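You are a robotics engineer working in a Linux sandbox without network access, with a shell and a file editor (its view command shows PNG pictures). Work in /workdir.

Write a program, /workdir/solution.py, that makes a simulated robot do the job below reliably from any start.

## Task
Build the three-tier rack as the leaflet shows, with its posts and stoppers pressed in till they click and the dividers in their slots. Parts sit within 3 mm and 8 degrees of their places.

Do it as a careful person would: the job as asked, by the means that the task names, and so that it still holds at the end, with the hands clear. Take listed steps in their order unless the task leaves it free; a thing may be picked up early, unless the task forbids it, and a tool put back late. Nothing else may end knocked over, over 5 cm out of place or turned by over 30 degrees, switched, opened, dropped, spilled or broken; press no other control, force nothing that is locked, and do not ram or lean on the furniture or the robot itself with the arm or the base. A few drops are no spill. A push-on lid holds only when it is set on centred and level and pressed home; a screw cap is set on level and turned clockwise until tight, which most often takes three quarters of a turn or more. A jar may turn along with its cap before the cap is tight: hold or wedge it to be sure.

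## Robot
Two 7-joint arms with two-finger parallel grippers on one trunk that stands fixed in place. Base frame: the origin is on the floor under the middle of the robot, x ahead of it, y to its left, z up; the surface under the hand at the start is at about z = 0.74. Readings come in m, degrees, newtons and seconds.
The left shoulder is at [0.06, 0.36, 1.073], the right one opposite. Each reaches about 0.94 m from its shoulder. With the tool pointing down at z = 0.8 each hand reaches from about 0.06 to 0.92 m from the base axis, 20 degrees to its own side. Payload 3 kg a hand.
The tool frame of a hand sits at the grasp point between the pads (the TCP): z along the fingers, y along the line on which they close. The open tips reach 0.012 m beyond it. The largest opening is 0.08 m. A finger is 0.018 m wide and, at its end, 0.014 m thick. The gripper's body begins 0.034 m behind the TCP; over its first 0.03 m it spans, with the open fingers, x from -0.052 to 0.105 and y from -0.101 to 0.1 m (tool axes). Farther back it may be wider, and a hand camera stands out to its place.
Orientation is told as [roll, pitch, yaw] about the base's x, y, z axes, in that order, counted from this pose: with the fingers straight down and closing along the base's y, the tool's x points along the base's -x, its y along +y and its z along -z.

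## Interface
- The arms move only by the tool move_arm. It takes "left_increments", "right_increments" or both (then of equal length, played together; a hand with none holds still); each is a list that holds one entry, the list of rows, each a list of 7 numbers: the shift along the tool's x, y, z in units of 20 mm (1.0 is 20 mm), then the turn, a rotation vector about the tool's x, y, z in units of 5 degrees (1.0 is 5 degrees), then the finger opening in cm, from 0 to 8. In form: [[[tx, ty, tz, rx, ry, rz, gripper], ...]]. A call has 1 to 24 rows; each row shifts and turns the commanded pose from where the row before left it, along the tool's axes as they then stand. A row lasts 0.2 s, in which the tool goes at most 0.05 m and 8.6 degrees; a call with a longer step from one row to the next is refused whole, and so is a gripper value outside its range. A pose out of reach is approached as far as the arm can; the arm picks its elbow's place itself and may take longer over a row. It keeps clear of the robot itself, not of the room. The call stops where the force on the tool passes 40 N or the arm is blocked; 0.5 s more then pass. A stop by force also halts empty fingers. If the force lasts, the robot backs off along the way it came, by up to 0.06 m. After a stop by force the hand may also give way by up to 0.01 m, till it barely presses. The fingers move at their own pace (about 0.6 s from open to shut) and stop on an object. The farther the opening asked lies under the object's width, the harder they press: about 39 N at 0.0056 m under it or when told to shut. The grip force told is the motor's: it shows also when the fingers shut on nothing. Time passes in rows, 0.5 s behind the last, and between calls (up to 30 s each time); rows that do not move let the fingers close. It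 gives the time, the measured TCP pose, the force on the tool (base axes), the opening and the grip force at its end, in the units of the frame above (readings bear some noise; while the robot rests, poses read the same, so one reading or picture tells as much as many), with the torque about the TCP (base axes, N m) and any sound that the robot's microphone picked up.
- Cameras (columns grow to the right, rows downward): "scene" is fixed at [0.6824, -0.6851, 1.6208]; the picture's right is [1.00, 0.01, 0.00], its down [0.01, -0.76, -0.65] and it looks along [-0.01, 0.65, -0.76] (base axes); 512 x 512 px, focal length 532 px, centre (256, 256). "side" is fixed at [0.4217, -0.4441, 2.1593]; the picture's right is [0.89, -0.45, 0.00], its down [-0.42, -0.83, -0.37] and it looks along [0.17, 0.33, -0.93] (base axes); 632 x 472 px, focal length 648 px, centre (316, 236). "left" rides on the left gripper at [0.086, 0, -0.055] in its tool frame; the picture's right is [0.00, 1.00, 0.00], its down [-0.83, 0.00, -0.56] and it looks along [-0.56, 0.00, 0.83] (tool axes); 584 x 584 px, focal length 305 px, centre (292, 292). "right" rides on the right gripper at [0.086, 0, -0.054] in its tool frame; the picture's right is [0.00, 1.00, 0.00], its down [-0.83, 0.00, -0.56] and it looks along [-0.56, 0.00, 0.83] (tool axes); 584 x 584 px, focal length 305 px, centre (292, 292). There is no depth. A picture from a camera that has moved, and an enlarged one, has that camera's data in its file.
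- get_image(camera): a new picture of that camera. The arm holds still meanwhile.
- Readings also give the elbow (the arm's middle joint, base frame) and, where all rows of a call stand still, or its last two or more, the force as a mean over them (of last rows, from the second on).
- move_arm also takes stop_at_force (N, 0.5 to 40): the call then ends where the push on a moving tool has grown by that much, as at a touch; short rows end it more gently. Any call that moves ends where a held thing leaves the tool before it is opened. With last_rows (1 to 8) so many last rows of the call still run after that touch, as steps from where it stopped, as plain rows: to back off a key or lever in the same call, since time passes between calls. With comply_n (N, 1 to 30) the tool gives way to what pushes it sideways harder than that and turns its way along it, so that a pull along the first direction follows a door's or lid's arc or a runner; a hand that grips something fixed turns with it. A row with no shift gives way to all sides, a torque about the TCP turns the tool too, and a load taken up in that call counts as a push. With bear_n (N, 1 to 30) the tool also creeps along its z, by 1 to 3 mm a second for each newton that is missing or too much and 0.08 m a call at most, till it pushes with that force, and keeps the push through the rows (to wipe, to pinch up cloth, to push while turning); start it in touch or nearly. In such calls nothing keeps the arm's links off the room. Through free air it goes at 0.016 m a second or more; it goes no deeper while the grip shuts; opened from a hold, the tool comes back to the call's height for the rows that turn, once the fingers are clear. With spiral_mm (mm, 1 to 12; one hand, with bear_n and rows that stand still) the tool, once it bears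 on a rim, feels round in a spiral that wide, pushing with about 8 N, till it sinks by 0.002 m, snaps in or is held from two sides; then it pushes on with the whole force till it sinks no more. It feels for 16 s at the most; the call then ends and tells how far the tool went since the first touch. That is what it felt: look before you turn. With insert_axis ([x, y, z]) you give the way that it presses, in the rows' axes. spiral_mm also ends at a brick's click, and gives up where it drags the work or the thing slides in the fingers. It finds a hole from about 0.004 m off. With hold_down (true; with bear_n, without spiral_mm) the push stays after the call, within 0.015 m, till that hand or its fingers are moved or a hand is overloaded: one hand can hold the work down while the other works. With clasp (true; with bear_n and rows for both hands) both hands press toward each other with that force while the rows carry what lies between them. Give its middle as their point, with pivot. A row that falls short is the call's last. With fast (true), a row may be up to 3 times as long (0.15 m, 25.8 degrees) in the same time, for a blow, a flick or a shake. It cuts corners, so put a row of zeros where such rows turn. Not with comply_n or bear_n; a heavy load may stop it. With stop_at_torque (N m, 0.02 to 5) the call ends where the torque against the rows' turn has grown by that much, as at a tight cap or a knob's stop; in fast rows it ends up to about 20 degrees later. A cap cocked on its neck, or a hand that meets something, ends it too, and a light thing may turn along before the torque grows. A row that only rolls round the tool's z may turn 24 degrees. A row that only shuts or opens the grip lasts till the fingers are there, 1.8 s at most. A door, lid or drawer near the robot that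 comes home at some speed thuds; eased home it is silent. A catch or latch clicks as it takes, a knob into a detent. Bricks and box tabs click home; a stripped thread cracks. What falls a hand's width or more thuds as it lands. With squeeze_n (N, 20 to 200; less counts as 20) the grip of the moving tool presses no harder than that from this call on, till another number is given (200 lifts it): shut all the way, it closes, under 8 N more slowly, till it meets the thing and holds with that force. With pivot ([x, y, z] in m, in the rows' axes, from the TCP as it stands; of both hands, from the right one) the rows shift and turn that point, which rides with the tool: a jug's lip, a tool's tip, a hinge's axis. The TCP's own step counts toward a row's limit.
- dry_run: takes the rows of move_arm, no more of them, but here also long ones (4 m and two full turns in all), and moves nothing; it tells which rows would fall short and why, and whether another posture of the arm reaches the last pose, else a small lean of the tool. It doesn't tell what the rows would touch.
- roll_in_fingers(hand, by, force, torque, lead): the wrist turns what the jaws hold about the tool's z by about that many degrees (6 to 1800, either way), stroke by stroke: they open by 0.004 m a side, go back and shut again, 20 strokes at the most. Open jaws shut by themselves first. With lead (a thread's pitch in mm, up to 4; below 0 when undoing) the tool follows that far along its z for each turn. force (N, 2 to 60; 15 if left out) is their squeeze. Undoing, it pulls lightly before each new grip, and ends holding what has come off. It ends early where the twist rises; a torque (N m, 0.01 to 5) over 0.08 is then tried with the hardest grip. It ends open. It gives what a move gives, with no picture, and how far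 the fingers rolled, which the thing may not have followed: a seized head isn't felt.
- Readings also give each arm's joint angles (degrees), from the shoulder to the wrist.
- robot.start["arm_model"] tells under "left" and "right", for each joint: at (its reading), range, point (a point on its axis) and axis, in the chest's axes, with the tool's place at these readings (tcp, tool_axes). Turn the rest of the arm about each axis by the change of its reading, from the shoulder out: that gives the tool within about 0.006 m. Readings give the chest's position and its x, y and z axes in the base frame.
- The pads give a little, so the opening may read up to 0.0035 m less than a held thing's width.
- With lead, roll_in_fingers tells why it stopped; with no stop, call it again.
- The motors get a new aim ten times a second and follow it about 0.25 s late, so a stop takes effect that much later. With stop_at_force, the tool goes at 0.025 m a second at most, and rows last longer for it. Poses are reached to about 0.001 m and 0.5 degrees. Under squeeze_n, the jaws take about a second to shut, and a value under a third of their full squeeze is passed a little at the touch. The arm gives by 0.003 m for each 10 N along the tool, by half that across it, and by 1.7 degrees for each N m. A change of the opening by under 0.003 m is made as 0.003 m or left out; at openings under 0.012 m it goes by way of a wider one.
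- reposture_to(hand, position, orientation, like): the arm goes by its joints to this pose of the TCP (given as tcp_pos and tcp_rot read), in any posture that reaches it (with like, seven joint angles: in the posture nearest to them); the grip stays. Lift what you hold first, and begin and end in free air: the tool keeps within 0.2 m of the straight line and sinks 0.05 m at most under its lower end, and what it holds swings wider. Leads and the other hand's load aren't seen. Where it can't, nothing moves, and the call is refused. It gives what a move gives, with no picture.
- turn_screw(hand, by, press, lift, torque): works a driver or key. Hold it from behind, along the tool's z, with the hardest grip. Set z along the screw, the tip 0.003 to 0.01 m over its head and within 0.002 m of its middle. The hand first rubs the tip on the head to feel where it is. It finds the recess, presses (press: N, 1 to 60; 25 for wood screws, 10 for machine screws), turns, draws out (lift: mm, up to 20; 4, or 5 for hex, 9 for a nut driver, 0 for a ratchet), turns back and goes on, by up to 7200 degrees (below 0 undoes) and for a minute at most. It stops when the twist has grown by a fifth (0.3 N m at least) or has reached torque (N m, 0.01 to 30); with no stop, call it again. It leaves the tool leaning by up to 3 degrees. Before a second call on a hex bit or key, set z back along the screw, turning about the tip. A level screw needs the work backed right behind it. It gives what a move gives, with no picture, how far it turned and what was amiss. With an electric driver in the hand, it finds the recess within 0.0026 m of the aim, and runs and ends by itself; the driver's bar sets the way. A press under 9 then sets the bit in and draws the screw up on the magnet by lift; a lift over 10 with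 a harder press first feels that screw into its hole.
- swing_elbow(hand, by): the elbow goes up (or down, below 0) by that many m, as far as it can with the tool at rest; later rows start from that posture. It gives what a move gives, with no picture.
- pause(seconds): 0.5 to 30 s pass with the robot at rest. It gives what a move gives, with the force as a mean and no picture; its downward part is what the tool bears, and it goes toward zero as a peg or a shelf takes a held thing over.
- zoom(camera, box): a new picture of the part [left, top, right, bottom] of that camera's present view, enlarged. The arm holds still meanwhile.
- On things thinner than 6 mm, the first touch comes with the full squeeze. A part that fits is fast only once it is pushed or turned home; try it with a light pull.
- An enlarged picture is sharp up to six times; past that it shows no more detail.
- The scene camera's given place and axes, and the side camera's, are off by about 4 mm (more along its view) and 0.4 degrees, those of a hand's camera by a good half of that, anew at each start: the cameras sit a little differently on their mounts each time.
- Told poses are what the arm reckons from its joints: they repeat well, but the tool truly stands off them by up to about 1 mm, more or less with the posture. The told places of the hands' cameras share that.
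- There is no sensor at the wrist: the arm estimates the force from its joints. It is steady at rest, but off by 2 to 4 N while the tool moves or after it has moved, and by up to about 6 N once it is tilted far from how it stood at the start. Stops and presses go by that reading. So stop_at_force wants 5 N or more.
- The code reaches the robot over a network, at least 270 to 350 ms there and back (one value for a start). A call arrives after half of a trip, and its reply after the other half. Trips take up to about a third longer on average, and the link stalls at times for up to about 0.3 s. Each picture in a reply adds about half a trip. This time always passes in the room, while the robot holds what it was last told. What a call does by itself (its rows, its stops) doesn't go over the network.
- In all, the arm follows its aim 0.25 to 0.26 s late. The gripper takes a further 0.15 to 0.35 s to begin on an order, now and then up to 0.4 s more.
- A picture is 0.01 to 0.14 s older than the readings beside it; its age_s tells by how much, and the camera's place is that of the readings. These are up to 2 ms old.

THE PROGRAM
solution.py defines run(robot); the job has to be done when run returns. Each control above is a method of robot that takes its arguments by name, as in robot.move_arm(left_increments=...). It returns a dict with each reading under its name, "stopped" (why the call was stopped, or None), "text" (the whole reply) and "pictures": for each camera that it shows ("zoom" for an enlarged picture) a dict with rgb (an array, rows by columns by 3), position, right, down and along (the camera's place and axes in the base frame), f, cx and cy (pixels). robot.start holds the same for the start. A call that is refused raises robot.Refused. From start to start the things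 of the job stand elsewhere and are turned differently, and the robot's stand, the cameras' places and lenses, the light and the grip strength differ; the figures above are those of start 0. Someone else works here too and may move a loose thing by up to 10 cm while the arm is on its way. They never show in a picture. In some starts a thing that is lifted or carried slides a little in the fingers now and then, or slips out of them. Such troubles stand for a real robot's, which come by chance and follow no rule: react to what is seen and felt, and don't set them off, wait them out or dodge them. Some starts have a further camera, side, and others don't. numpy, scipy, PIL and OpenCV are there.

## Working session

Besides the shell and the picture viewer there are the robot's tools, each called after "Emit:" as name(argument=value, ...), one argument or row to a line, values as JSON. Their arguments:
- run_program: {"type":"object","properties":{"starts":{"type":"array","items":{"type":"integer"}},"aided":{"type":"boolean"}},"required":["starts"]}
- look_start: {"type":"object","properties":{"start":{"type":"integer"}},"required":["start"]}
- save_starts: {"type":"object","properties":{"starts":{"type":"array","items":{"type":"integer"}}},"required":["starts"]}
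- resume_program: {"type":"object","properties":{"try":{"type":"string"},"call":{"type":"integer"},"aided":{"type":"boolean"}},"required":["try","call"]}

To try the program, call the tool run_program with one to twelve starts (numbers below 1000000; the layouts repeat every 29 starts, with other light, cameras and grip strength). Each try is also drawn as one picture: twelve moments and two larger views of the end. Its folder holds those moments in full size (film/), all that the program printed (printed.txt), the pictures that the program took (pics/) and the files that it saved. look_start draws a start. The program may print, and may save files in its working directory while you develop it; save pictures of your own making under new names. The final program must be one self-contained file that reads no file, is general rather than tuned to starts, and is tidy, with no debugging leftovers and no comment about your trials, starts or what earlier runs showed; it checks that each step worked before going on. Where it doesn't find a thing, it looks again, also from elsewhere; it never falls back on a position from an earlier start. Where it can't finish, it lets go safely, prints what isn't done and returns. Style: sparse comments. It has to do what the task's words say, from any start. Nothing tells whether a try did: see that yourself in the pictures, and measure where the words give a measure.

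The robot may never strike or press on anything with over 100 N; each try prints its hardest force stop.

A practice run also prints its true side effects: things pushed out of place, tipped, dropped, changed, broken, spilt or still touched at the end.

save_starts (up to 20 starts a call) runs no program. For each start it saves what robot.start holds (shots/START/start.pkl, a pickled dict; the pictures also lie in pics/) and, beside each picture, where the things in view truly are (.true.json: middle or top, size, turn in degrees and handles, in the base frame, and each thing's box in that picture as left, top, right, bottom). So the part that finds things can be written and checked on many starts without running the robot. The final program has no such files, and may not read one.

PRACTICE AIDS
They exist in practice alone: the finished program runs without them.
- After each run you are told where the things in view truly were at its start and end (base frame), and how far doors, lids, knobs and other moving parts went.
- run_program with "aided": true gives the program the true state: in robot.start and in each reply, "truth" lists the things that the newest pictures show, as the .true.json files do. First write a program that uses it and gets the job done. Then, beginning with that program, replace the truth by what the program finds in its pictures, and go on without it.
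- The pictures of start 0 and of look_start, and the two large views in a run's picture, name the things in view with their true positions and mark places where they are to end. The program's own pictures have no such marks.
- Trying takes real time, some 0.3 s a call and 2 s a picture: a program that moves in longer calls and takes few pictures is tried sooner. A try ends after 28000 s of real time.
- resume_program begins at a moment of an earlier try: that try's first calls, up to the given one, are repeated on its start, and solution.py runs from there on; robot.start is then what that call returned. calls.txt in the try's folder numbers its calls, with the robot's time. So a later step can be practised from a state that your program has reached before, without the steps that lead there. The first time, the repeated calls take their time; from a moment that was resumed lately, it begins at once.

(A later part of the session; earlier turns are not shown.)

```bash
cd /workdir && cat src/60_job.py | sed -n 1,460p
```

```text
PEGS = [flat(x, y, TRAY_HEIGHT - PEG) for x, y in SOCKETS]
SEATS = {'divider': [flat(x, 0, 0.004, 90) for x in SLOTS], 'post': PEGS, 'stopper': PEGS, 'tray': [flat(0, 0, TIER)]}
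STEPS = [('divider', 'lavender'), ('post', 'lavender'), ('tray', 'lavender'), ('post', 'pink'), ('tray', 'pink'),
         ('divider', 'teal'), ('stopper', 'teal')]
DEPTH = {'divider': 0.036, 'post': PEG, 'stopper': PEG, 'tray': 0.012}
WIDTH = {'divider': (0.002, 0.007), 'post': (0.014, 0.021), 'stopper': (0.014, 0.046), 'tray': (0.0012, 0.008)}
# How a part may have tipped (degrees) and slid down (mm) in the fingers.
SLIPS = {'divider': [(0, 0), (0, 10), (0, 18)], 'post': [(0, 0), (-22, 0), (22, 0), (0, 14)], 'tray': [(0, 0), (0, 12)],
         'stopper': [(0, 0), (-22, 0), (22, 0), (0, 5), (-45, 0), (45, 0), (-22, 5), (22, 5)]}
VIEWS = [(0, -15), (90, 0), (170, 25)]
PECKS = MM * np.array([(0, 0), (0, 1), (0, -1), (0, 0), (1.5, 0), (-1.5, 0),
                       (0, 0), (3.5, 0), (-3.5, 0), (0, 2), (0, -2)])


class GiveUp(Exception):
    """The job cannot be finished."""


class Worker:
    """Moves the arms about the bench, and takes, sets down and fits single parts."""

    def __init__(self, robot):
        self.arms = self.left, self.right = Arm(robot, 'left'), Arm(robot, 'right')
        self.left.other, self.right.other = self.right, self.left
        self.bench = Bench()

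    def room(self, without=None):
        gone = [part for thing in (without, self.left.held, self.right.held) if thing
                for part in self.bench.stack(thing)]
        return Room(self.bench, [thing for thing in self.bench.things if thing not in gone])

    @staticmethod
    def way(arm, goal, room):
        """The stances up and across to above the goal, and those down to it."""
        level = arm.held is not None and arm.held.kind == 'tray'
        legs = room.route(arm, arm.stance, goal, hand_cloud(arm.opening, arm.held, arm.hold), level)
        parts = [legs[:-1], legs[-1:]] if len(legs) > 1 and legs[-1][0, 2] > goal[2] + 0.04 else [legs]
        return [sweep(part, 0.03 if arm.held else 0.045) for part in parts]

    @staticmethod
    def fly(arm, way):
        arm.glide(way[0])
        arm.raise_elbow(0.1 if arm.miss(arm.parked) < 0.02 and not arm.held else 0.008)
        for path in way[1:]:
            arm.go(np.vstack([arm.stance, path[1:]]))

    def park(self, arm):
        arm.untangle()
        if arm.miss(arm.parked) > 0.02:
            self.fly(arm, self.way(arm, arm.parked, self.room()))

    def travel(self, arm, goal):
        arm.untangle()
        way = self.way(arm, goal, self.room())
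        if arm.gap(np.vstack(way)) < 0.02:
            self.park(arm.other)
        self.fly(arm, way)
        if arm.miss(goal) > 0.01:
            raise Trouble(f'the {arm.side} arm falls short')

    def look(self, arm, point, turn, pitch, distance=0.27):
        room, cloud = self.room(), hand_cloud(0.08)
        stance = arm.aimed(point, -arm.sign * turn, pitch, distance, 22)
        stance[2] = max(stance[2], 0.94)
        for _ in range(100):
            stretch, roll, bend = (value[0] for value in arm.posture(stance)[:3])
            if not 0.38 < stretch < 0.685:
                stance[:2] += 0.005 * np.sign(0.5 - stretch) * unit(stance[:2] - arm.shoulder[:2])
            elif bend < 14 or roll > 100:
                stance[5] *= 0.9
            elif (room.sunk(room.wide, apply(frames(stance)[0], cloud)) > -LIFT
                  or room.sunk(room.broad, arm.forearm(stance)[0]) > -0.08):
                stance[2] += 0.01
        arm.opening = 0.08
        self.travel(arm, stance)
        return arm.shot()

    def look_round(self, x, y):
        arm = min((arm for arm in self.arms if not arm.held), key=lambda arm: abs(y - arm.shoulder[1]))
        height = max(self.room().top[cell_of(np.array([x, y]))], BOARD)
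        return [self.look(arm, (x, y, height), *view) for view in VIEWS]

    def survey(self):
        if RESUME and self.bench.things: return  #D
        bench = self.bench = Bench()
        shots = []
        for x, y in ((0.56, 0.23), (0.66, 0.34), (0.5, 0.14)):
            for arm in self.arms:
                self.travel(arm, np.array([x, arm.sign * y - 0.03, 1.1, 0, 0, 0]))
                shots.append(arm.shot())
            bench.find_trays(shots, 0.15)
            if not bench.missing('tray'):
                break
        else:
            raise Trouble('a tray is not to be seen')
        trays = sorted(bench.things, key=lambda tray: -tray.middle[1])
        for arm, tray in ((self.left, trays[0]), (self.right, trays[2])):
            shots += [self.look(arm, tray.middle - (0.04, 0, 0), *view) for view in VIEWS]
        shots.append(self.look(self.right, trays[1].middle, 170, 25, 0.33))
        drifts = {shot: spread(0.5, 0.04) for shot in shots}
        fit(shots, bench.scene, [resting(thing) for thing in bench.things], (8, 4, 2), drifts, spread(2.5, 0.25))
        bench.find_standing(shots)
        bench.find_kit()
        if bench.kit is None:
            raise Trouble('the posts and dividers are not to be seen')
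        fit(shots, bench.scene, [resting(thing) for thing in bench.things], (4, 2), drifts, spread(2.5, 0.25))
        bench.find_leaflet(shots)
        bench.find_table(shots)
        bench.find_stoppers(shots)
        note_bench(bench)  #D
        self.search(bench.doubts)

    def search(self, spots):
        """Looks round these spots, and then over the whole table, till every part is found."""
        bench, shots, visited = self.bench, [], []
        spots = list(spots) + [apply(bench.kit.pose, (x, y, 0))[:2] for x in (0.06, 0.24) for y in (0.25, -0.25)]
        most = len(spots) + 4
        while spots and len(visited) < most and any(bench.missing(kind) for kind in COUNTS):
            spot = spots.pop(0)
            if all(np.linalg.norm(np.subtract(spot, other)) > 0.06 for other in visited):
                note('search', np.array(spot), {kind: bench.missing(kind) for kind in COUNTS})  #D
                visited.append(spot)
                shots += self.look_round(*spot)
                dump(f'search{_LOG["pic"]:03d}_{len(visited)}', self, shots[-3:])  #D
                known = list(bench.things)  #D
                bench.find_missing(shots, spot)
                note_picture('search', shots[-3:], [t for t in bench.things if t not in known], bench.scene)  #D
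                for t in bench.things: note('   found', t, t.middle, 'lean', round(lean(t.pose))) if t not in known else None  #D
                spots = bench.doubts[:len(visited) % 2] + spots

    def hunt(self, kind):
        """Looks farther afield if a part of this kind is still missing."""
        for xs, ys in (((-0.02, 0.26), (0, 0.45, -0.45)), ((0.04, 0.17), (0.16, -0.16, 0.36, -0.36))):
            if self.bench.missing(kind):
                self.search([apply(self.bench.kit.pose, (x, y, 0))[:2] for y in ys for x in xs])
        if self.bench.missing(kind):
            raise GiveUp(f'a {kind} is not to be found')

    def review(self):
        """Checks from above that the loose things are where they were, and looks for those that are not."""
        bench = self.bench
        shots = [self.look(self.left if y > 0 else self.right, apply(bench.kit.pose, (0.1, y, 0)), *view, 0.33)
                 for y in (0.25, -0.25, -0.01) for view in VIEWS[:2]]
        note_picture('review', shots[::2], bench.things, bench.scene)  #D
        gone = [thing for thing in bench.loose(*COUNTS) if not bench.confirm(shots, thing)]
        for thing in gone:
            if bench.load(thing):
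                self.find_rack()
            else:
                bench.things.remove(thing)
        self.search([thing.middle[:2] for thing in gone])

    def find_rack(self):
        self.bench.find_rack(self.look_round(*self.bench.top_tier().middle[:2]))

    def lose(self, thing):
        for part in self.bench.stack(thing):
            self.bench.things.remove(part)
        self.search([thing.middle[:2]])

    def confirm(self, arm, thing):
        shot = arm.shot()
        there = self.bench.confirm([shot], thing)
        note_picture(f'at_{thing.kind}', [shot], [thing], self.bench.scene)  #D
        if not there:
            if self.bench.load(thing):
                self.find_rack()
            else:
                self.lose(thing)
            raise Trouble(f'the {thing} is not where it was')

    def choose(self, things, ways, goals, before=None, after=None):
        """The best plan for taking one of these things to one of these goals, if there is any."""
        before, best = before or self.room(), None
        for thing in things:
            later = after or (self.room(thing) if thing.kind == 'tray' else before)
            for arm in self.arms:
                extra = 0.0
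                if thing.kind == 'post' and thing.upright:
                    # Posts beside the rack go first. The right arm reaches only the nearest, so they are kept for it.
                    extra = (4 * ramp(self.bench.from_rack(thing), 0.05, 0.08) + (arm is self.right)
                             + 20 * max(arm.sign * (other.middle - thing.middle)[1] for other in things))
                limit = best.cost if best else np.inf
                best = planned(arm, thing, ways, goals, before, later, None, limit, extra) or best
        return best

    def grasp(self, plan):
        arm, thing = plan.arm, plan.thing
        note(f'pick {thing} at', thing.middle, arm.side, f'cost {plan.cost:.2f}', st(plan.pick))  #D
        above = 0.06 if thing.kind == 'tray' else 0.045
        for _ in range(3):
            arm.opening = 0.05 if thing.upright and thing.kind not in RADIUS else 0.08
            self.travel(arm, self.hover(arm, plan.pick, above))
            self.confirm(arm, thing)
            plan = planned(arm, thing, plan.ways, plan.goals, self.room(), self.room(thing), plan.pick)
            if plan is None:
                raise Trouble(f'the {thing} does not lie as it seemed')
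            if arm.miss(self.hover(arm, plan.pick, above)) < 0.015:
                break
        note('   grip', st(plan.pick), f'{plan.opening:.3f} cost {plan.cost:.2f}')  #D
        thing.failed.append(plan.pick)
        arm.opening = plan.opening
        self.travel(arm, raised(arm.stance, -0.003))
        self.travel(arm, raised(plan.pick, above - 0.003))
        arm.settle(raised(plan.pick, above - 0.012))
        if arm.line(plan.pick, 0.005, stop_at_force=10) and arm.miss(plan.pick) > 4 * MM:
            raise Trouble(f'the fingers met something on the way to the {thing}')
        edgewise = thing.kind == 'divider' and not thing.upright
        if edgewise:
            arm.lower(0.003, 6, 0.001)
            arm.ease()
        arm.grip(0.0)
        narrowest, widest = (0.033, 0.0415) if edgewise else WIDTH[thing.kind]
        if not narrowest < arm.width < widest:
            raise Trouble(f'the fingers missed the {thing}')
        thing.failed.clear()
        arm.origin = thing.pose
        aside = apply(inverse(arm.tool), plan.pick[:3]) * (1, 0, 1)
        if thing.kind in RADIUS and arm.width < 0.024:
            thing.pose = squared(thing, plan.pick[3])
        self.bench.move(thing, arm.tool @ pose(aside) @ inverse(frames(plan.pick)[0]) @ thing.pose)
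        arm.take(thing, plan.opening)

    def pick(self, plan):
        """Lifts a part. If it slides at once, it is let down again to be taken anew."""
        arm = plan.arm
        self.grasp(plan)
        try:
            arm.lift(0.03, 0.008)
        except Trouble:
            if arm.held:
                arm.lower(0.03, 7, 0.003)
                arm.ease()
                arm.release(arm.clearance)
                self.bench.move(plan.thing, arm.origin)
            raise
        return arm

    def hover(self, arm, pick, height):
        """The stance above a grip at which the fingers can stand open."""
        room = self.room()
        tips = apply(frames(pick)[0], finger_cloud(arm.opening))
        return raised(pick, max(height, room.sunk(room.snug, tips) + 0.005))

    def watch(self, arm, point):
        """Brings the free hand to where its camera sees the other hand's work from the side."""
        helper, room = arm.other, self.room()
        helper.opening = 0.08
        stances = [helper.aimed(point, yaw, slope - 56, distance) for yaw in range(0, 360, 15)
                   for slope in (20, 30, 40) for distance in (0.26, 0.32, 0.4, 0.5, 0.6)]
        stances = np.vstack([helper.stance, helper.unwound(np.array(stances))])
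        cameras = frames(stances) @ helper.mount
        sight = point - cameras[:, :3, 3]
        distance = np.linalg.norm(sight, axis=1)
        costs = (0.5 * helper.strain(stances) + 4 * distance + 4 * (1 - np.abs(unit(sight) @ arm.tool[:3, 1]))
                 + np.minimum(np.abs(stances - helper.stance) @ LIKENESS / 6, 0.5)
                 + 5 * arm.hides(point + 0.012 * np.vstack([np.eye(3), -np.eye(3)]), cameras[:, :3, 3]))
        if self.bench.leaflet and arm.held.colour == 'white':
            # A white part shows badly against the leaflet.
            back = inverse(self.bench.leaflet.pose)
            costs += 0.7 * np.isfinite(LEAFLET.entry(apply(back, point), unit(sight) @ back[:3, :3].T))
        costs[(unit(sight) * cameras[:, :3, 2]).sum(1) < 0.95] = np.inf
        for k in np.argsort(costs)[:np.isfinite(costs).sum()]:
            if (helper.gap(stances[k]) > 0.03 and room.in_sight(cameras[k, :3, 3], point)
                    and room.sunk(room.wide, apply(frames(stances[k])[0], hand_cloud(0.08))) < -LIFT
                    and room.sunk(room.broad, helper.forearm(stances[k])[0]) < -0.08):
                way = self.way(helper, stances[k], room)
                if helper.gap(np.vstack(way)) > 0.01:
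                    note(f'   watch {k} cost {costs[k]:.2f}', st(stances[k]))  #D
                    if k:
                        self.fly(helper, way)
                    return True
        note('   no watch')  #D
        return False

    def inspect(self, arm, tier, point, watched):
        """Measures how the held part lies in the fingers, and where the tier stands."""
        thing, bench = arm.held, self.bench
        shots = [arm.shot()]
        if watched:
            shots.append(arm.other.shot(point, 0.16 if thing.kind in RADIUS else 0.3))
        play = spread((4, 0.2, 4), (0.1, 8, 0.1)) if thing.kind == 'divider' else spread((4, 0.6, 4), (1.5, 8, 1.5))
        former, results = tier.pose, []
        dump(f'insp{_LOG["pic"] + 1:03d}', self, shots)  #D
        for tipped, slid in SLIPS[thing.kind]:
            thing.pose = pose(-slid * MM * UP) @ arm.tool @ pose(turn=spin([0, tipped * DEG, 0])) @ arm.hold
            for shot in shots:
                shot.drift = np.eye(4)
            groups = [Loose([thing], arm.tool, play), Loose(bench.stack(tier), former, spread((4, 4, 0), (0, 0, 2)))]
            drifts = {shot: spread(1.5, 0.2) for shot in shots}
            quality = fit(shots, bench.scene, groups, (10, 6, 3, 2, 2), drifts, faint=True)
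            note('   inspect', [(str(t), q[0], round(q[1], 2)) for t, q in quality.items()][:2], 'held', twist(inverse(arm.tool) @ thing.pose @ inverse(arm.hold)), 'tier', twist(inverse(former) @ tier.pose), 'drift', *[twist(sh.drift) for sh in shots])  #D
            if not tipped and not slid: note_picture(f'insp_{thing.kind}', shots, list(quality), bench.scene, True)  #D
            results.append((quality[thing][1], thing.pose, quality[tier][1], tier.pose))
            bench.move(tier, former)
            if quality[thing][1] > 0.85:
                break
        share, thing.pose, tier_share, frame = max(results, key=lambda result: result[0] + 0.3 * result[2])
        if tier_share < 0.35:
            self.find_rack()
            raise Trouble(f'the {tier} is not where it was')
        if share < 0.25:
            raise Trouble(f'the {thing} does not lie in the fingers as expected')
        bench.move_rack(tier, frame)
        arm.take(thing, arm.clearance)

    def aim(self, arm, goals):
        _, stance, goal = setting(arm, arm.hold, arm.clearance, goals, self.room(), arm.stance[3], slack=SLACK)
        if goal is None:
            raise Trouble(f'the {arm.held} cannot be set down as it is held')
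        note('   aim', st(stance), round(_, 1))  #D
        return stance, goal

    def lay(self, arm, goals):
        """Sets the held part down on the table."""
        thing = arm.held
        stance, goal = self.aim(arm, goals)
        self.travel(arm, raised(stance, 0.025))
        arm.settle(raised(stance, 0.018))
        arm.line(raised(stance, -0.003), 0.003, stop_at_force=7)
        arm.ease()
        arm.release(arm.clearance)
        self.bench.move(thing, goal)
        thing.laid.append(thing.middle)
        arm.lift(0.035)
        self.travel(arm, raised(stance, 0.05))
        arm.opening = 0.08
        self.travel(arm, raised(stance, 0.06))
        self.confirm(arm, thing)

    def draw_in(self, arm):
        """Carries a part low to behind the holders, from where it would not roll off the table."""
        room, cloud, best = self.room(), hand_cloud(arm.opening, arm.held, arm.hold), (np.inf, None)
        for x, y, kept in itertools.product((0.13, 0.17), np.arange(-0.34, 0.35, 0.04), (0, 1)):
            stance = np.append(apply(self.bench.kit.pose, (x, y, 0))[:2], arm.stance[2:] * (1, 1, 1, kept))
            stance[2] += max(room.sunk(room.wide, carried(stance, cloud)[0]) + LIFT, 0)
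            cost = arm.strain(stance, 0.1)[0] + 10 * np.linalg.norm((stance - arm.stance)[:3])
            if (cost < best[0] and room.clears(arm, stance).all()
                    and np.vstack(self.way(arm, stance, room))[:, 2].max() < BOARD + 0.11):
                best = cost, stance
        note('   draw in', round(float(best[0]), 1), best[1] is not None and st(best[1]))  #D
        if best[1] is not None:
            self.travel(arm, best[1])

    def drag(self, arm, thing, press, shift):
        """Slides a part along under the shut fingers."""
        arm.opening = 0.0
        self.travel(arm, raised(press, 0.03))
        arm.settle(raised(press, 0.012))
        arm.line(raised(press, -0.012), 0.002, stop_at_force=7)
        start = raised(arm.stance, -2.5 * MM)
        arm.follow(np.vstack([arm.stance, paced([start, start + np.pad(shift, (0, 3))], 0.005)]), stop_at_force=20)
        self.bench.move(thing, pose((arm.stance - start)[:3] * (1, 1, 0)) @ thing.pose)
        arm.lift(0.04)
        self.lose(thing)

    def slide(self, arm, grip, opening, *shifts):
        """Slides the rack over the board."""
        base = self.bench.tray(TRAYS[0])
        arm.opening = opening
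        self.travel(arm, backed(grip, 0.06))
        arm.settle(backed(grip, 0.04))
        if not arm.line(grip, 0.005, stop_at_force=10) or arm.miss(grip) < 4 * MM:
            arm.grip(0.0)
            start = arm.stance
            if arm.width > WIDTH['tray'][0]:
                arm.follow(paced(start + np.pad(shifts, ((1, 0), (0, 3))), 0.004), stop_at_force=15)
            arm.release(opening)
            self.bench.move(base, pose((arm.stance - start)[:3] * (1, 1, 0)) @ base.pose)
        arm.line(backed(arm.stance, 0.06), 0.01)
        self.find_rack()

    def pass_over(self, giver, goals):
        """The other hand takes a divider by its faces from the hand that holds it by its edges."""
        taker, thing = giver.other, giver.held
        meeting = handover(giver, goals, self.room())
        if meeting is None:
            raise Trouble('the divider cannot be passed to the other hand')
        mine, its, hold = meeting
        self.park(taker)
        self.travel(giver, mine)
        taker.opening = 0.05
        self.fly(taker, self.way(taker, backed(its, 0.16), self.room()))
        taker.settle(backed(its, 0.05))
        thing.pose = giver.tool @ inverse(frames(mine)[0]) @ frames(its)[0] @ hold
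        shots = [taker.shot(), giver.shot()]
        group = Loose([thing], giver.tool, spread((4, 1, 3), (3, 6, 2)))
        before = thing.pose  #D
        share = fit(shots, self.bench.scene, [group], (8, 4, 2), {shot: spread(1, 0.2) for shot in shots})[thing][1]
        note('   pass', round(share, 2), twist(inverse(before) @ thing.pose))  #D
        note_picture('pass', shots, [thing], self.bench.scene)  #D
        giver.take(thing, 0.056)
        its = stance_of(thing.pose @ inverse(hold), its[3])
        taker.opening = 0.02
        try:
            taker.settle(backed(its, 0.03))
            if share < 0.3 or taker.line(its, 0.005, stop_at_force=10) and taker.miss(its) > 4 * MM:
                raise Trouble('the other hand does not get to the divider')
            giver.held = None
            taker.grip(0.0)
            if WIDTH['divider'][0] < taker.width < WIDTH['divider'][1]:
                taker.take(thing, 0.02)
                taker.origin = giver.origin
                giver.release(0.056)
            else:
                taker.release(0.02)
                giver.held = thing
                raise Trouble('the other hand missed the divider')
        finally:
            free = giver if taker.held or taker.dropped else taker
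            free.line(backed(free.stance, 0.16))
            self.park(free)
        return taker

    def place(self, arm, goals, tier):
        """Fits the held part to its seat on a tier of the rack."""
        thing = arm.held
        first, goal = self.aim(arm, goals)
        seat, depth = inverse(tier.pose) @ goal, DEPTH[thing.kind]

        def stance(height, offset=(0, 0)):
            return stance_of(tier.pose @ seat @ pose((*offset, height)) @ inverse(arm.hold), first[3])

        def height():
            return thing.pose[2, 3] - (tier.pose @ seat)[2, 3]

        self.travel(arm, stance(depth + LIFT))
        point = goal[:3, 3] + UP * (depth + LIFT)
        watched = self.watch(arm, point)
        for offset in PECKS:
            for _ in range(0 if offset.any() else 3):
                if arm.miss(stance(depth + LIFT)) > 5 * MM:
                    arm.settle(stance(depth + LIFT))
                self.inspect(arm, tier, point, watched)
                if self.room().crowding(stance(0), 2 * RADIUS.get(thing.kind, 0))[0] > 2 * SLACK:
                    raise Trouble(f'the {thing} has turned in the fingers')
                if arm.miss(stance(depth + LIFT)) < 5 * MM:
                    break
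            arm.settle(stance(depth + 0.005, offset))
            arm.line(stance(-0.005, offset), 0.0025, stop_at_force=7)
            note(f'   down to {height() * 1000:.1f} mm, aside', mm(thing.pose[:2, 3] - (tier.pose @ seat)[:2, 3]))  #D
            if arm.clicked or height() < (PEG / 2 if thing.kind in RADIUS else 3.5 * MM):
                break
            arm.lift(depth + 0.007 - height(), 0.008)
        else:
            raise Trouble(f'the {thing} does not go into its place')
        if thing.kind in RADIUS:
            arm.press()
            note(f'   pressed to {height() * 1000:.1f} mm, clicked', arm.clicked)  #D
            if not arm.clicked:
                raise Trouble(f'the {thing} does not click')
        self.leave(arm, tier, tier.pose @ seat)
        if thing.kind not in RADIUS:
            shots = [arm.shot()] + ([arm.other.shot(point, 0.3)] if watched else [])
            if not self.seated(shots, thing) and not self.seated(self.look_round(*thing.middle[:2]), thing):
                self.lose(thing)
                raise Trouble(f'the {thing} does not sit in its place')
```

```bash
cd /workdir && cat src/60_job.py | sed -n 460,905p
```

```text
    @staticmethod
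    def leave(arm, tier, seat):
        thing = arm.held
        arm.ease()
        arm.release(arm.clearance)
        thing.pose, thing.tray = seat, tier
        arm.lift(0.045, 0.012)

    def press_in(self, thing, tier, seat):
        """Presses home a part that has fallen into its socket, where it may have clicked already."""
        plan = self.choose([thing], grips, None)
        if plan is None:
            raise Trouble(f'the {thing} in the socket is out of reach')
        self.grasp(plan)
        plan.arm.press()
        note(f'   pressed in to {(thing.pose[2, 3] - seat[2, 3]) * 1000:.1f} mm, clicked', plan.arm.clicked)  #D
        if not plan.arm.clicked and thing.pose[2, 3] - seat[2, 3] > 3.5 * MM:
            raise Trouble(f'the {thing} does not click')
        self.leave(plan.arm, tier, seat)

    def seated(self, shots, thing):
        """Whether the pictures show a part on its seat."""
        tier, seat, middle = thing.tray, thing.pose, thing.middle
        groups = [Loose([thing], seat, spread(3, 3)), Loose([tier], tier.pose, spread(0, 0))]
        drifts = {shot: spread(3, 0.3) for shot in shots}
        seen, share = fit(shots, self.bench.scene, groups, (9, 5, 3, 2), drifts, faint=True)[thing]
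        note('   seated', thing, seen, round(share, 2), twist(inverse(seat) @ thing.pose))  #D
        note_picture(f'done_{thing.kind}', shots, [thing, tier], self.bench.scene, True)  #D
        shift, turn = np.linalg.norm(thing.middle - middle), Rotation.from_matrix(thing.pose[:3, :3] @ seat[:3, :3].T)
        thing.pose = seat
        return seen > 10 and share > 0.4 and shift < 2.6 * MM and turn.magnitude() < 2.7 * DEG


class Job(Worker):
    """Decides what goes where and when."""

    site = None

    def effort(self, frame):
        """How hard the sockets of a base standing here are to reach, infinite unless all are over the board."""
        sockets = apply(frame, [seat[:3, 3] for seat in PEGS])[:, :2]
        if lean(frame) > 2 or frame[2, 3] > BOARD + 4 * MM or any(self.bench.ground(x, y) != BOARD for x, y in sockets):
            return np.inf
        reach = np.min([np.linalg.norm(sockets - arm.shoulder[:2], axis=1) for arm in self.arms], axis=0)
        return ((np.maximum(reach - 0.76, 0) / 0.08) ** 2).sum()

    def covered(self, frame, size=(0.135, 0.105)):
        return [stopper for stopper in self.bench.loose('stopper')
                if (np.abs(apply(inverse(frame), stopper.middle)[:2]) < size).all()]

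    def toil(self, stopper, room=None):
        """How hard a stopper is to take."""
        plan = self.choose([stopper], seizes, None, room)
        return plan.cost if plan else np.inf

    def places(self, room, xs, ys, yaws):
        """Those of these places on the board where the base has room, each with its effort."""
        for x, y, yaw in itertools.product(xs, ys, yaws):
            frame = self.bench.kit.pose @ flat(x, y, 0, yaw)
            outline = apply(frame, CLOUDS['tray']) * (1, 1, 0) + UP * BOARD
            if room.sunk(room.snug, outline) < MM and np.isfinite(self.effort(frame)):
                yield self.effort(frame) + (room.sunk(room.wide, outline) > 0.02), frame

    def choose_site(self):
        """Where the rack is within reach and clear of the stoppers that cannot be taken yet."""
        bench = self.bench
        base, stoppers = bench.tray(TRAYS[0]), bench.loose('stopper')
        room = Room(bench, [thing for thing in bench.things if thing not in bench.stack(base) + stoppers])
        stuck = {stopper: 2 if np.isfinite(self.toil(stopper, self.room(base))) else 8
                 for stopper in stoppers if np.isinf(self.toil(stopper))}
        sites = [(effort + 1.5 + 0.7 * len(self.covered(frame)), frame)
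                 for effort, frame in self.places(room, (0.1125, 0.125, 0.14, 0.16), np.arange(-8, 9, 2) / 100, [90])]
        best = np.inf, base.pose
        for cost, frame in sorted(sites + [(self.effort(base.pose), base.pose)], key=lambda site: site[0]):
            if cost < best[0]:
                cost += 3 * abs(apply(inverse(bench.kit.pose), frame[:3, 3])[1])
                cost += sum(worth for stopper, worth in stuck.items()
                            if np.isinf(self.toil(stopper, self.finished(frame, [stopper]))))
                best = min(best, (cost, frame), key=lambda site: site[0])
        note('site', round(self.effort(base.pose), 2), list(stuck.values()), round(best[0], 2), best[1][:2, 3])  #D
        return best[1]

    def finished(self, site, parts):
        """The room as it will be when only these parts are left to fit."""
        top = site @ flat(0, 0, 2 * TIER)
        rack = [Thing('tray', '', top)] + [Thing('divider', '', top @ seat) for seat in SEATS['divider']]
        return Room(self.bench, rack + parts)

    def spots(self, thing, later):
        """The roomiest level places where a small part may lie from now on."""
        top, kit = np.maximum(self.room(thing).top, later.top), self.bench.kit.pose
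        size = 0.02 if thing.kind == 'stopper' else 0.04
        even = (cv2.dilate(top, disc(size + 0.008)) - top < MM) & (top - cv2.erode(top, disc(0.7 * size)) < MM)
        even &= (top < np.minimum(self.bench.heights([]), HOLDER) + MM) & (cv2.erode(self.bench.bare, disc(0.014)) > 0)
        grid = np.array(list(itertools.product(np.arange(-0.06, 0.23, 0.005), np.arange(-0.35, 0.355, 0.005), [0])))
        holes = POST_HOLES + STOPPER_HOLES + [(x + cm / 100, y) for x, y in DIVIDER_HOLES for cm in range(-6, 7)]
        solid = np.linalg.norm(grid[:, None, :2] - np.array(holes), axis=2).min(1) > 0.021
        spots = apply(kit, grid[solid])
        spots[:, 2] = top[cell_of(spots)]
        spots = spots[even[cell_of(spots)]]
        around = sum(cv2.blur(top, (size, size)) for size in (41, 161))[cell_of(spots)] - 1.5 * spots[:, 2]
        behind, before = [], []
        for spot in spots[np.argsort(around + 0.1 * spots[:, 0])]:
            chosen = before if self.bench.in_front(spot) else behind
            if all(np.linalg.norm(spot - other) > 0.06 for other in chosen):
                chosen.append(spot)
        return [spot + UP * (RADIUS.get(thing.kind, 0) + MM) for spot in behind[:8] + before[:10]]

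    def relay(self, things, sockets, later, below=np.inf):
        """Lays one of these round parts where it goes better to one of the sockets, if that can be done."""
        kind, goals, easiest = things[0].kind, [], self.choose(things, seizes, None)
        if easiest is None:
            return False
        manners, slant = [(0, 90, 0), (4 * MM, 90, 3)], lean(easiest.thing.pose)
        if slant > 140:
            # A stopper that stands on its head is only tipped so far that it falls on its side.
            manners.append((4 * MM, 112, 5))
        elif kind == 'stopper' and slant > 60:
            manners += [(1.5 * MM, tipped, 1) for tipped in (73, 81, 100, 110) if abs(tipped - slant) < 8]
        for spot, bearing in itertools.product(self.spots(easiest.thing, later), range(-20, 340, 30)):
            ghost = lying(kind, spot, bearing)
            onward = self.choose([ghost], grips, sockets, later, later)
            cost = min(onward.cost, 7) if onward else 8 + self.toil(ghost, later)
            if cost < below:
                tried = sum(np.linalg.norm(spot - place) < 0.03 for place in easiest.thing.laid)
                cost = 2 * (cost + tried) + 5 * abs(spot[1] - easiest.thing.middle[1]) + 3 * self.bench.in_front(spot)
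                goals += [(lying(kind, spot + rise * UP, bearing, tipped).pose, cost + extra)
                          for rise, tipped, extra in manners]
        plan = goals and (self.choose([easiest.thing], seizes, goals) or self.choose(things, seizes, goals))
        note('relay', kind, len(goals), sorted(round(float(c) / 2, 1) for _, c in goals[::len(manners)])[:8], plan and round(plan.cost, 1))  #D
        if plan:
            self.lay(self.pick(plan), goals)
        return bool(plan)

    def work_free(self, thing):
        """Drags a part that no grip fits one stroke toward where there is more room, if that can be done."""
        room, shell = self.room(thing), CLOUDS[thing.kind]
        core = apply(thing.pose, shell - np.clip(shell - shell.mean(0), -0.003, 0.003))
        around = cv2.blur(room.top, (101, 101)) + cv2.blur(room.wide, (15, 15))
        inside = cv2.erode(self.bench.bare, disc(0.04))
        moves = []
        for bearing in range(0, 360, 15):
            shifts = np.arange(31)[:, None] * 0.005 * flat(0, 0, 0, bearing)[:3, 0]
            under = room.top[cell_of(core + shifts[:, None])]
            caught = (under > core[:, 2] + 2 * MM).sum(1)
            for k in (4, 6, 9, 14, 22, 30):
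                ghost = moved(thing, shifts[k])
                if caught[:k + 1].max() == caught[0] and inside[cell_of(ghost.middle)]:
                    gain = around[cell_of(thing.middle)] - around[cell_of(ghost.middle)]
                    toil = self.toil(ghost, room) + 3 * (np.ptp(under[k]) > 3 * MM)
                    moves.append((min(toil, 10) + k / 30 - 60 * gain, shifts[k]))
        note('work free', thing, len(moves), [(round(float(c), 1), mm(s)[:2]) for c, s in sorted(moves, key=lambda m: m[0])[:8]])  #D
        for cost, shift in sorted(moves, key=lambda move: move[0])[:30]:
            if thing.kind in RADIUS:
                # A round part soon rolls out from under the fingers.
                shift = shift * 0.024 / max(np.linalg.norm(np.cross(shift, thing.pose[:3, 2])), 0.024)
            ways = [(*dragged(arm, thing, shift, room), arm) for arm in self.arms]
            _, press, arm = min(ways, key=lambda way: way[0])
            if press is not None and cost < 9:
                note('   drag', arm.side, st(press), mm(shift))  #D
                self.drag(arm, thing, press, shift)
                return True
        return False

    def retreats(self, thing, others):
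        """How the rack can slide away from a part, the best first: a cost, a corner on the way and the whole shift."""
        bench, lane, found = self.bench, Room(self.bench, others), {}
        base, gap, axes = bench.tray(TRAYS[0]), bench.from_rack(thing), (0, 90, 180, 270)
        outline = apply(base.pose, CLOUDS['tray']) * (1, 1, 0) + UP * BOARD

        def strokes(start, nearest, bearings):
            for bearing in bearings:
                least = nearest
                for length in np.arange(0.01, 0.2, 0.015):
                    end = start + length * (bench.kit.pose @ flat(0, 0, 0, bearing))[:3, 0]
                    later = bench.from_rack(moved(thing, -end))
                    least = min(least, later)
                    if not least or later > 0.13 or lane.sunk(lane.tight, outline + end) > MM:
                        break
                    yield end, least

        for corner, close in [(np.zeros(3), gap), *strokes(np.zeros(3), gap, axes)]:
            for shift, closest in strokes(corner, close, axes if corner.any() else (*range(0, 360, 15), 85, 275)):
                if bench.from_rack(moved(thing, -shift)) > gap + 0.02:
                    cost = (self.effort(pose(shift) @ base.pose) + 100 * (gap - closest) + corner.any()
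                            + 12 * (np.linalg.norm(corner) + np.linalg.norm(shift - corner))
                            + sum(ramp(bench.from_rack(moved(part, -shift)), 0.08, 0.04) for part in others))
                    key = tuple(np.rint(shift / 0.01))
                    if cost < found.get(key, [np.inf])[0]:
                        found[key] = cost, corner, shift
        return sorted(found.values(), key=lambda retreat: retreat[0])

    def give_room(self, thing):
        """Slides the rack aside if it is what keeps the hands from a part. It is held low so that it cannot tip."""
        bench, before = self.bench, self.room()
        base, best = bench.tray(TRAYS[0]), None
        rack, limit = bench.stack(base), 14
        others = [part for part in bench.things if part not in rack + [thing]]
        posts = [part for part in bench.load(base) if part.kind == 'post']
        for cost, corner, shift in self.retreats(thing, others):
            if cost + 1 > limit:
                break
            after = Room(bench, others + [thing] + [moved(part, shift) for part in rack])
            cost += self.toil(thing, after)
            if cost < limit:
                plan = self.choose([base], grips, [(pose(shift) @ base.pose, 0)], before)
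                ways = [(0, plan.pick, plan.arm, plan.opening)] if plan else []
                ways += [(*towed(arm, posts, shift, before, after), arm, 0.04) for arm in self.arms if posts]
                for _, grip, arm, opening in sorted(ways, key=lambda way: way[0])[:1]:
                    if grip is not None:
                        best, limit = (arm, grip, opening, corner, shift), cost
        note('give room', thing, best and (round(limit, 1), best[0].side, round(best[0].strain(best[1])[0], 1), st(best[1]), mm(best[3]), mm(best[4])))  #D
        if best:
            self.slide(*best)
            self.lose(thing)
        return bool(best)

    def unslot(self, thing):
        """Takes out a divider to make room round a part that fell into its tray."""
        bench, tier = self.bench, self.bench.top_tier()
        holes = [goal for hole in bench.free_holes('divider') for goal in alike('divider', hole)]
        if bench.from_rack(thing) or thing.middle[2] < tier.pose[2, 3] or not holes:
            return False
        for divider in sorted(bench.load(tier), key=lambda part: np.linalg.norm(part.middle - thing.middle)):
            plan = divider.kind == 'divider' and self.choose([divider], grips, holes)
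            if plan:
                divider.tray = None
                self.lay(self.pick(plan), holes)
                return True
        return False

    def free_one(self, things, attempt=0):
        remedies = [self.give_room, self.work_free, self.unslot][::-1 if attempt % 3 == 2 else 1]
        return any(remedy(thing) for remedy in remedies for thing in things)

    def fallen(self, kind):
        """The parts of a kind that lie on their side, or only those that lie in the rack if there are any."""
        things = [thing for thing in self.bench.loose(kind) if not thing.upright and kind != 'tray']
        return [thing for thing in things if not self.bench.from_rack(thing)] or things

    def clear_stoppers(self):
        """Moves the stoppers that lie on an edge or that the rack would box in. Gives those that cannot be moved."""
        stoppers, stuck = sorted(self.bench.loose('stopper'), key=self.bench.margin), []
        sockets = [goal for seat in PEGS for goal in alike('stopper', self.site @ flat(0, 0, 2 * TIER) @ seat)]
        boxed = [part for part in self.fallen('divider') + self.fallen('post') if np.isinf(self.toil(part))]
        for stopper in stoppers:
            later = self.toil(stopper, self.finished(self.site, stoppers))
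            needed = (np.isinf(later) or self.bench.margin(stopper) < 7 * MM
                      or self.off_site() and stopper in self.covered(self.site)
                      or any(np.linalg.norm(part.middle - stopper.middle) < 0.1 for part in boxed)
                      or any(stopper in self.covered(tray.pose, (0.09, 0.06)) for tray in self.bench.loose('tray')))
            if needed or later > 2.5 and not stopper.laid and self.toil(stopper) < later - 1:
                others = [other for other in stoppers if other is not stopper]
                if not self.relay([stopper], sockets, self.finished(self.site, others)) and needed:
                    stuck.append(stopper)
        return stuck

    def off_site(self):
        shift = inverse(self.site) @ self.bench.tray(TRAYS[0]).pose
        return np.linalg.norm(shift[:3, 3]) > 0.008 or abs(wrap(heading(shift[:3, 0]), 180)) > 4

    def move_base(self, goals):
        plan = self.choose([self.bench.tray(TRAYS[0])], grips, goals) if goals else None
        if plan:
            self.lay(self.pick(plan), goals)
        return plan is not None

    def make_way(self, stopper):
        """Sets the base aside if it is what keeps the hands from a stopper."""
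        bench = self.bench
        base, goals = bench.tray(TRAYS[0]), []
        if np.isfinite(self.toil(stopper)) or np.isinf(self.toil(stopper, self.room(base))):
            return False
        grid = np.arange(0.1, 0.21, 0.0125), np.arange(-12, 13, 2) / 100, (0, 45, 90, 135)
        places = [(2 + effort / 10, frame) for effort, frame in self.places(self.room(base), *grid)]
        places += [(0, self.site)] * (not self.covered(self.site))
        others = [thing for thing in bench.things if thing not in bench.stack(base)]
        for cost, frame in places:
            cost += self.toil(stopper, Room(bench, others + [Thing('tray', '', frame)]))
            goals += alike('tray', frame, cost) if np.isfinite(cost) else []
        note('make way', len(places), len(goals))  #D
        return self.move_base(goals)

    def set_base(self):
        self.site = self.choose_site()
        for _ in range(5):
            stuck = self.clear_stoppers()
            if not any(np.isfinite(self.toil(stopper)) or self.make_way(stopper) for stopper in stuck):
                break
        if self.off_site() and not self.covered(self.site):
            self.move_base(alike('tray', self.site))

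    def open_seats(self, kind, tier):
        """The poses of the seats that are still empty, the farthest first."""
        seats = [tier.pose @ seat for seat in SEATS[kind]]
        filled = [part.pose[:3, 3] for part in self.bench.load(tier)]
        seats = [seat for seat in seats if all(np.linalg.norm(place - seat[:3, 3]) > 0.01 for place in filled)]
        return sorted(seats, key=lambda seat: -np.linalg.norm(seat[:3, 3] - self.left.shoulder))

    def fetch(self, kind, tier, goals):
        """Takes up a part in such a way that it can go to one of the goals."""
        things = self.bench.loose(kind)
        if kind == 'tray':
            things = [thing for thing in things if TRAYS.index(thing.colour) == TRAYS.index(tier.colour) + 1]
        if not things:
            raise Trouble(f'a {kind} has gone out of sight')
        fallen = [thing for thing in self.fallen(kind) if kind != 'stopper' or not self.bench.from_rack(thing)]
        plan = self.choose(fallen, seizes, None) if kind == 'divider' else None
        if plan:
            return self.pick(plan)
        # The dividers next to the rack go first, as it will soon stand in their way.
        nearest = [min(things, key=self.bench.from_rack)] * (kind == 'divider')
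        for group in (fallen, nearest, things):
            group = [thing for thing in group if thing.upright or kind != 'divider']
            for _ in range(4 * bool(group)):
                plan = self.choose(group, grips, goals)
                loose = [thing for thing in group if kind in RADIUS and not (plan and thing.upright)]
                if plan and (plan.cost < 4.5 or plan.thing.upright) or not loose:
                    break
                later = self.room(loose[0] if len(loose) == 1 else None)
                if not self.relay(loose, goals, later, plan.cost - 1 if plan else np.inf):
                    break
            else:
                plan = self.choose(group, grips, goals)
            if plan:
                return self.pick(plan)
        if not self.free_one(self.fallen(kind)):
            any(map(self.give_room, [thing for thing in things if thing.upright]))
        raise Trouble(f'no {kind} can be brought to its place')

    def fill(self, kind, colour):
        """Fits one more part of a kind to the tier of this colour."""
        bench = self.bench
        self.hunt('tray')
        if not bench.loose(kind):
            self.hunt(kind)
        base, tier = bench.tray(TRAYS[0]), bench.tray(colour)
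        arm = next((arm for arm in self.arms if arm.held), None)
        if not arm or arm.held is base or arm.held.kind != kind:
            if arm:
                self.put_back(arm)
            for thing, seat in itertools.product(bench.loose(kind), self.open_seats(kind, tier)):
                if kind in RADIUS and (np.abs(thing.pose - seat)[:3, 3] < (4 * MM, 4 * MM, PEG)).all():
                    return self.press_in(thing, tier, seat)
            if not bench.load(base):
                self.set_base()
            if kind == 'post' and len(self.open_seats(kind, tier)) == len(PEGS):
                # What has got beside the rack meanwhile is out of reach once the posts stand.
                self.review()
            self.site, arm = base.pose, None
            if kind != 'stopper':
                self.clear_stoppers()
            for attempt in range(8):
                if self.choose(self.fallen(kind), seizes, None) or not self.free_one(self.fallen(kind), attempt):
                    break
        seats = self.open_seats(kind, tier)
        note('STEP', kind, colour, seats[0][:3, 3])  #D
        order = {'post': 10, 'divider': 2}.get(kind, 0)
        goals = [goal for k, seat in enumerate(seats) for goal in alike(kind, seat, order * k)]
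        arm = arm or self.fetch(kind, tier, goals)
        if kind == 'divider' and arm.width > 0.02:
            arm = self.pass_over(arm, goals)
        if kind == 'stopper' and bench.in_front(arm.held.middle):
            self.draw_in(arm)
        return self.place(arm, goals, tier)

    def put_back(self, arm):
        """Sets the held part down where it came from, in its holder, or else on a free spot."""
        thing = arm.held
        goals = [(arm.origin, 0.0)]
        goals += [goal for hole in self.bench.free_holes(thing.kind) for goal in alike(thing.kind, hole, 2)]
        lowest = thing.middle[2] - apply(thing.pose, CLOUDS[thing.kind])[:, 2].min() - RADIUS.get(thing.kind, 0)
        goals += [(pose(spot + UP * lowest - thing.middle) @ thing.pose, 20) for spot in self.spots(thing, self.room())]
        self.lay(arm, goals)

    def recover(self, afresh):
        """Lifts the hands clear and finds what was dropped. Afresh, it also empties them and checks the table."""
        for arm in self.arms:
            if not arm.held and arm.opening < 0.01:
                arm.release(min(max(arm.clearance, arm.width + 0.012), 0.08))
            room = self.room()
            depth = room.sunk(room.wide, apply(arm.tool, hand_cloud(arm.opening, arm.held, arm.hold))) + LIFT
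            if depth > 0:
                arm.follow(paced([arm.stance, raised(arm.stance, min(depth, 0.04))], 0.01))
        for arm in self.arms:
            thing, arm.dropped = arm.dropped, None
            if thing:
                self.lose(thing)
            if arm.held and afresh:
                self.put_back(arm)
        if afresh and self.bench.kit:
            self.review()

    def persist(self, step, *arguments):
        for attempt in range(9):
            try:
                if attempt:
                    self.recover(attempt % 3 == 0)
                return step(*arguments)
            except (Trouble, ValueError) as trouble:
                reason = trouble
                print(f'Trying again, as {trouble}.')
                note('TROUBLE', trouble, '' if isinstance(trouble, Trouble) else __import__('traceback').format_exc())  #D
                dump(f'trouble{self.left.time:04.0f}', self)  #D
        raise GiveUp(reason)

    def unfinished(self):
        return [(kind, colour) for kind, colour in STEPS
                if self.bench.tray(colour) is None or self.open_seats(kind, self.bench.tray(colour))]

    def build(self):
        self.persist(self.survey)
        for _ in range(40):
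            if not self.unfinished():
                return
            dump(f'job{self.left.time:04.0f}', self)  #D
            self.persist(self.fill, *self.unfinished()[0])
        raise GiveUp('the parts do not stay in place')

    def withdraw(self):
        """Sets down whatever is still held, and takes the hands away."""
        for arm, attempt in itertools.product(self.arms, range(3)):
            try:
                if arm.held and attempt < 2:
                    self.put_back(arm)
                elif arm.held:
                    arm.lower(arm.stance[2] - TABLE, 7, 0.005)
                if arm.opening < 0.01:
                    arm.release(min(arm.width + 0.012, 0.08))
                self.park(arm)
            except Trouble as trouble:
                print(f'While clearing up, {trouble}.')


def run(robot):
    #F job = Job(robot)
    job = resumed(robot) or Job(robot)  #D
    try:
        job.build()
        print('The rack is built.')
    except GiveUp as reason:
        missing = ', '.join(f'a {kind} on the {colour} tray' for kind, colour in job.unfinished())
        print(f'The rack is not finished, as {reason}. Still missing: {missing}.')
        note('GIVEUP', reason)  #D
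    job.withdraw()
```

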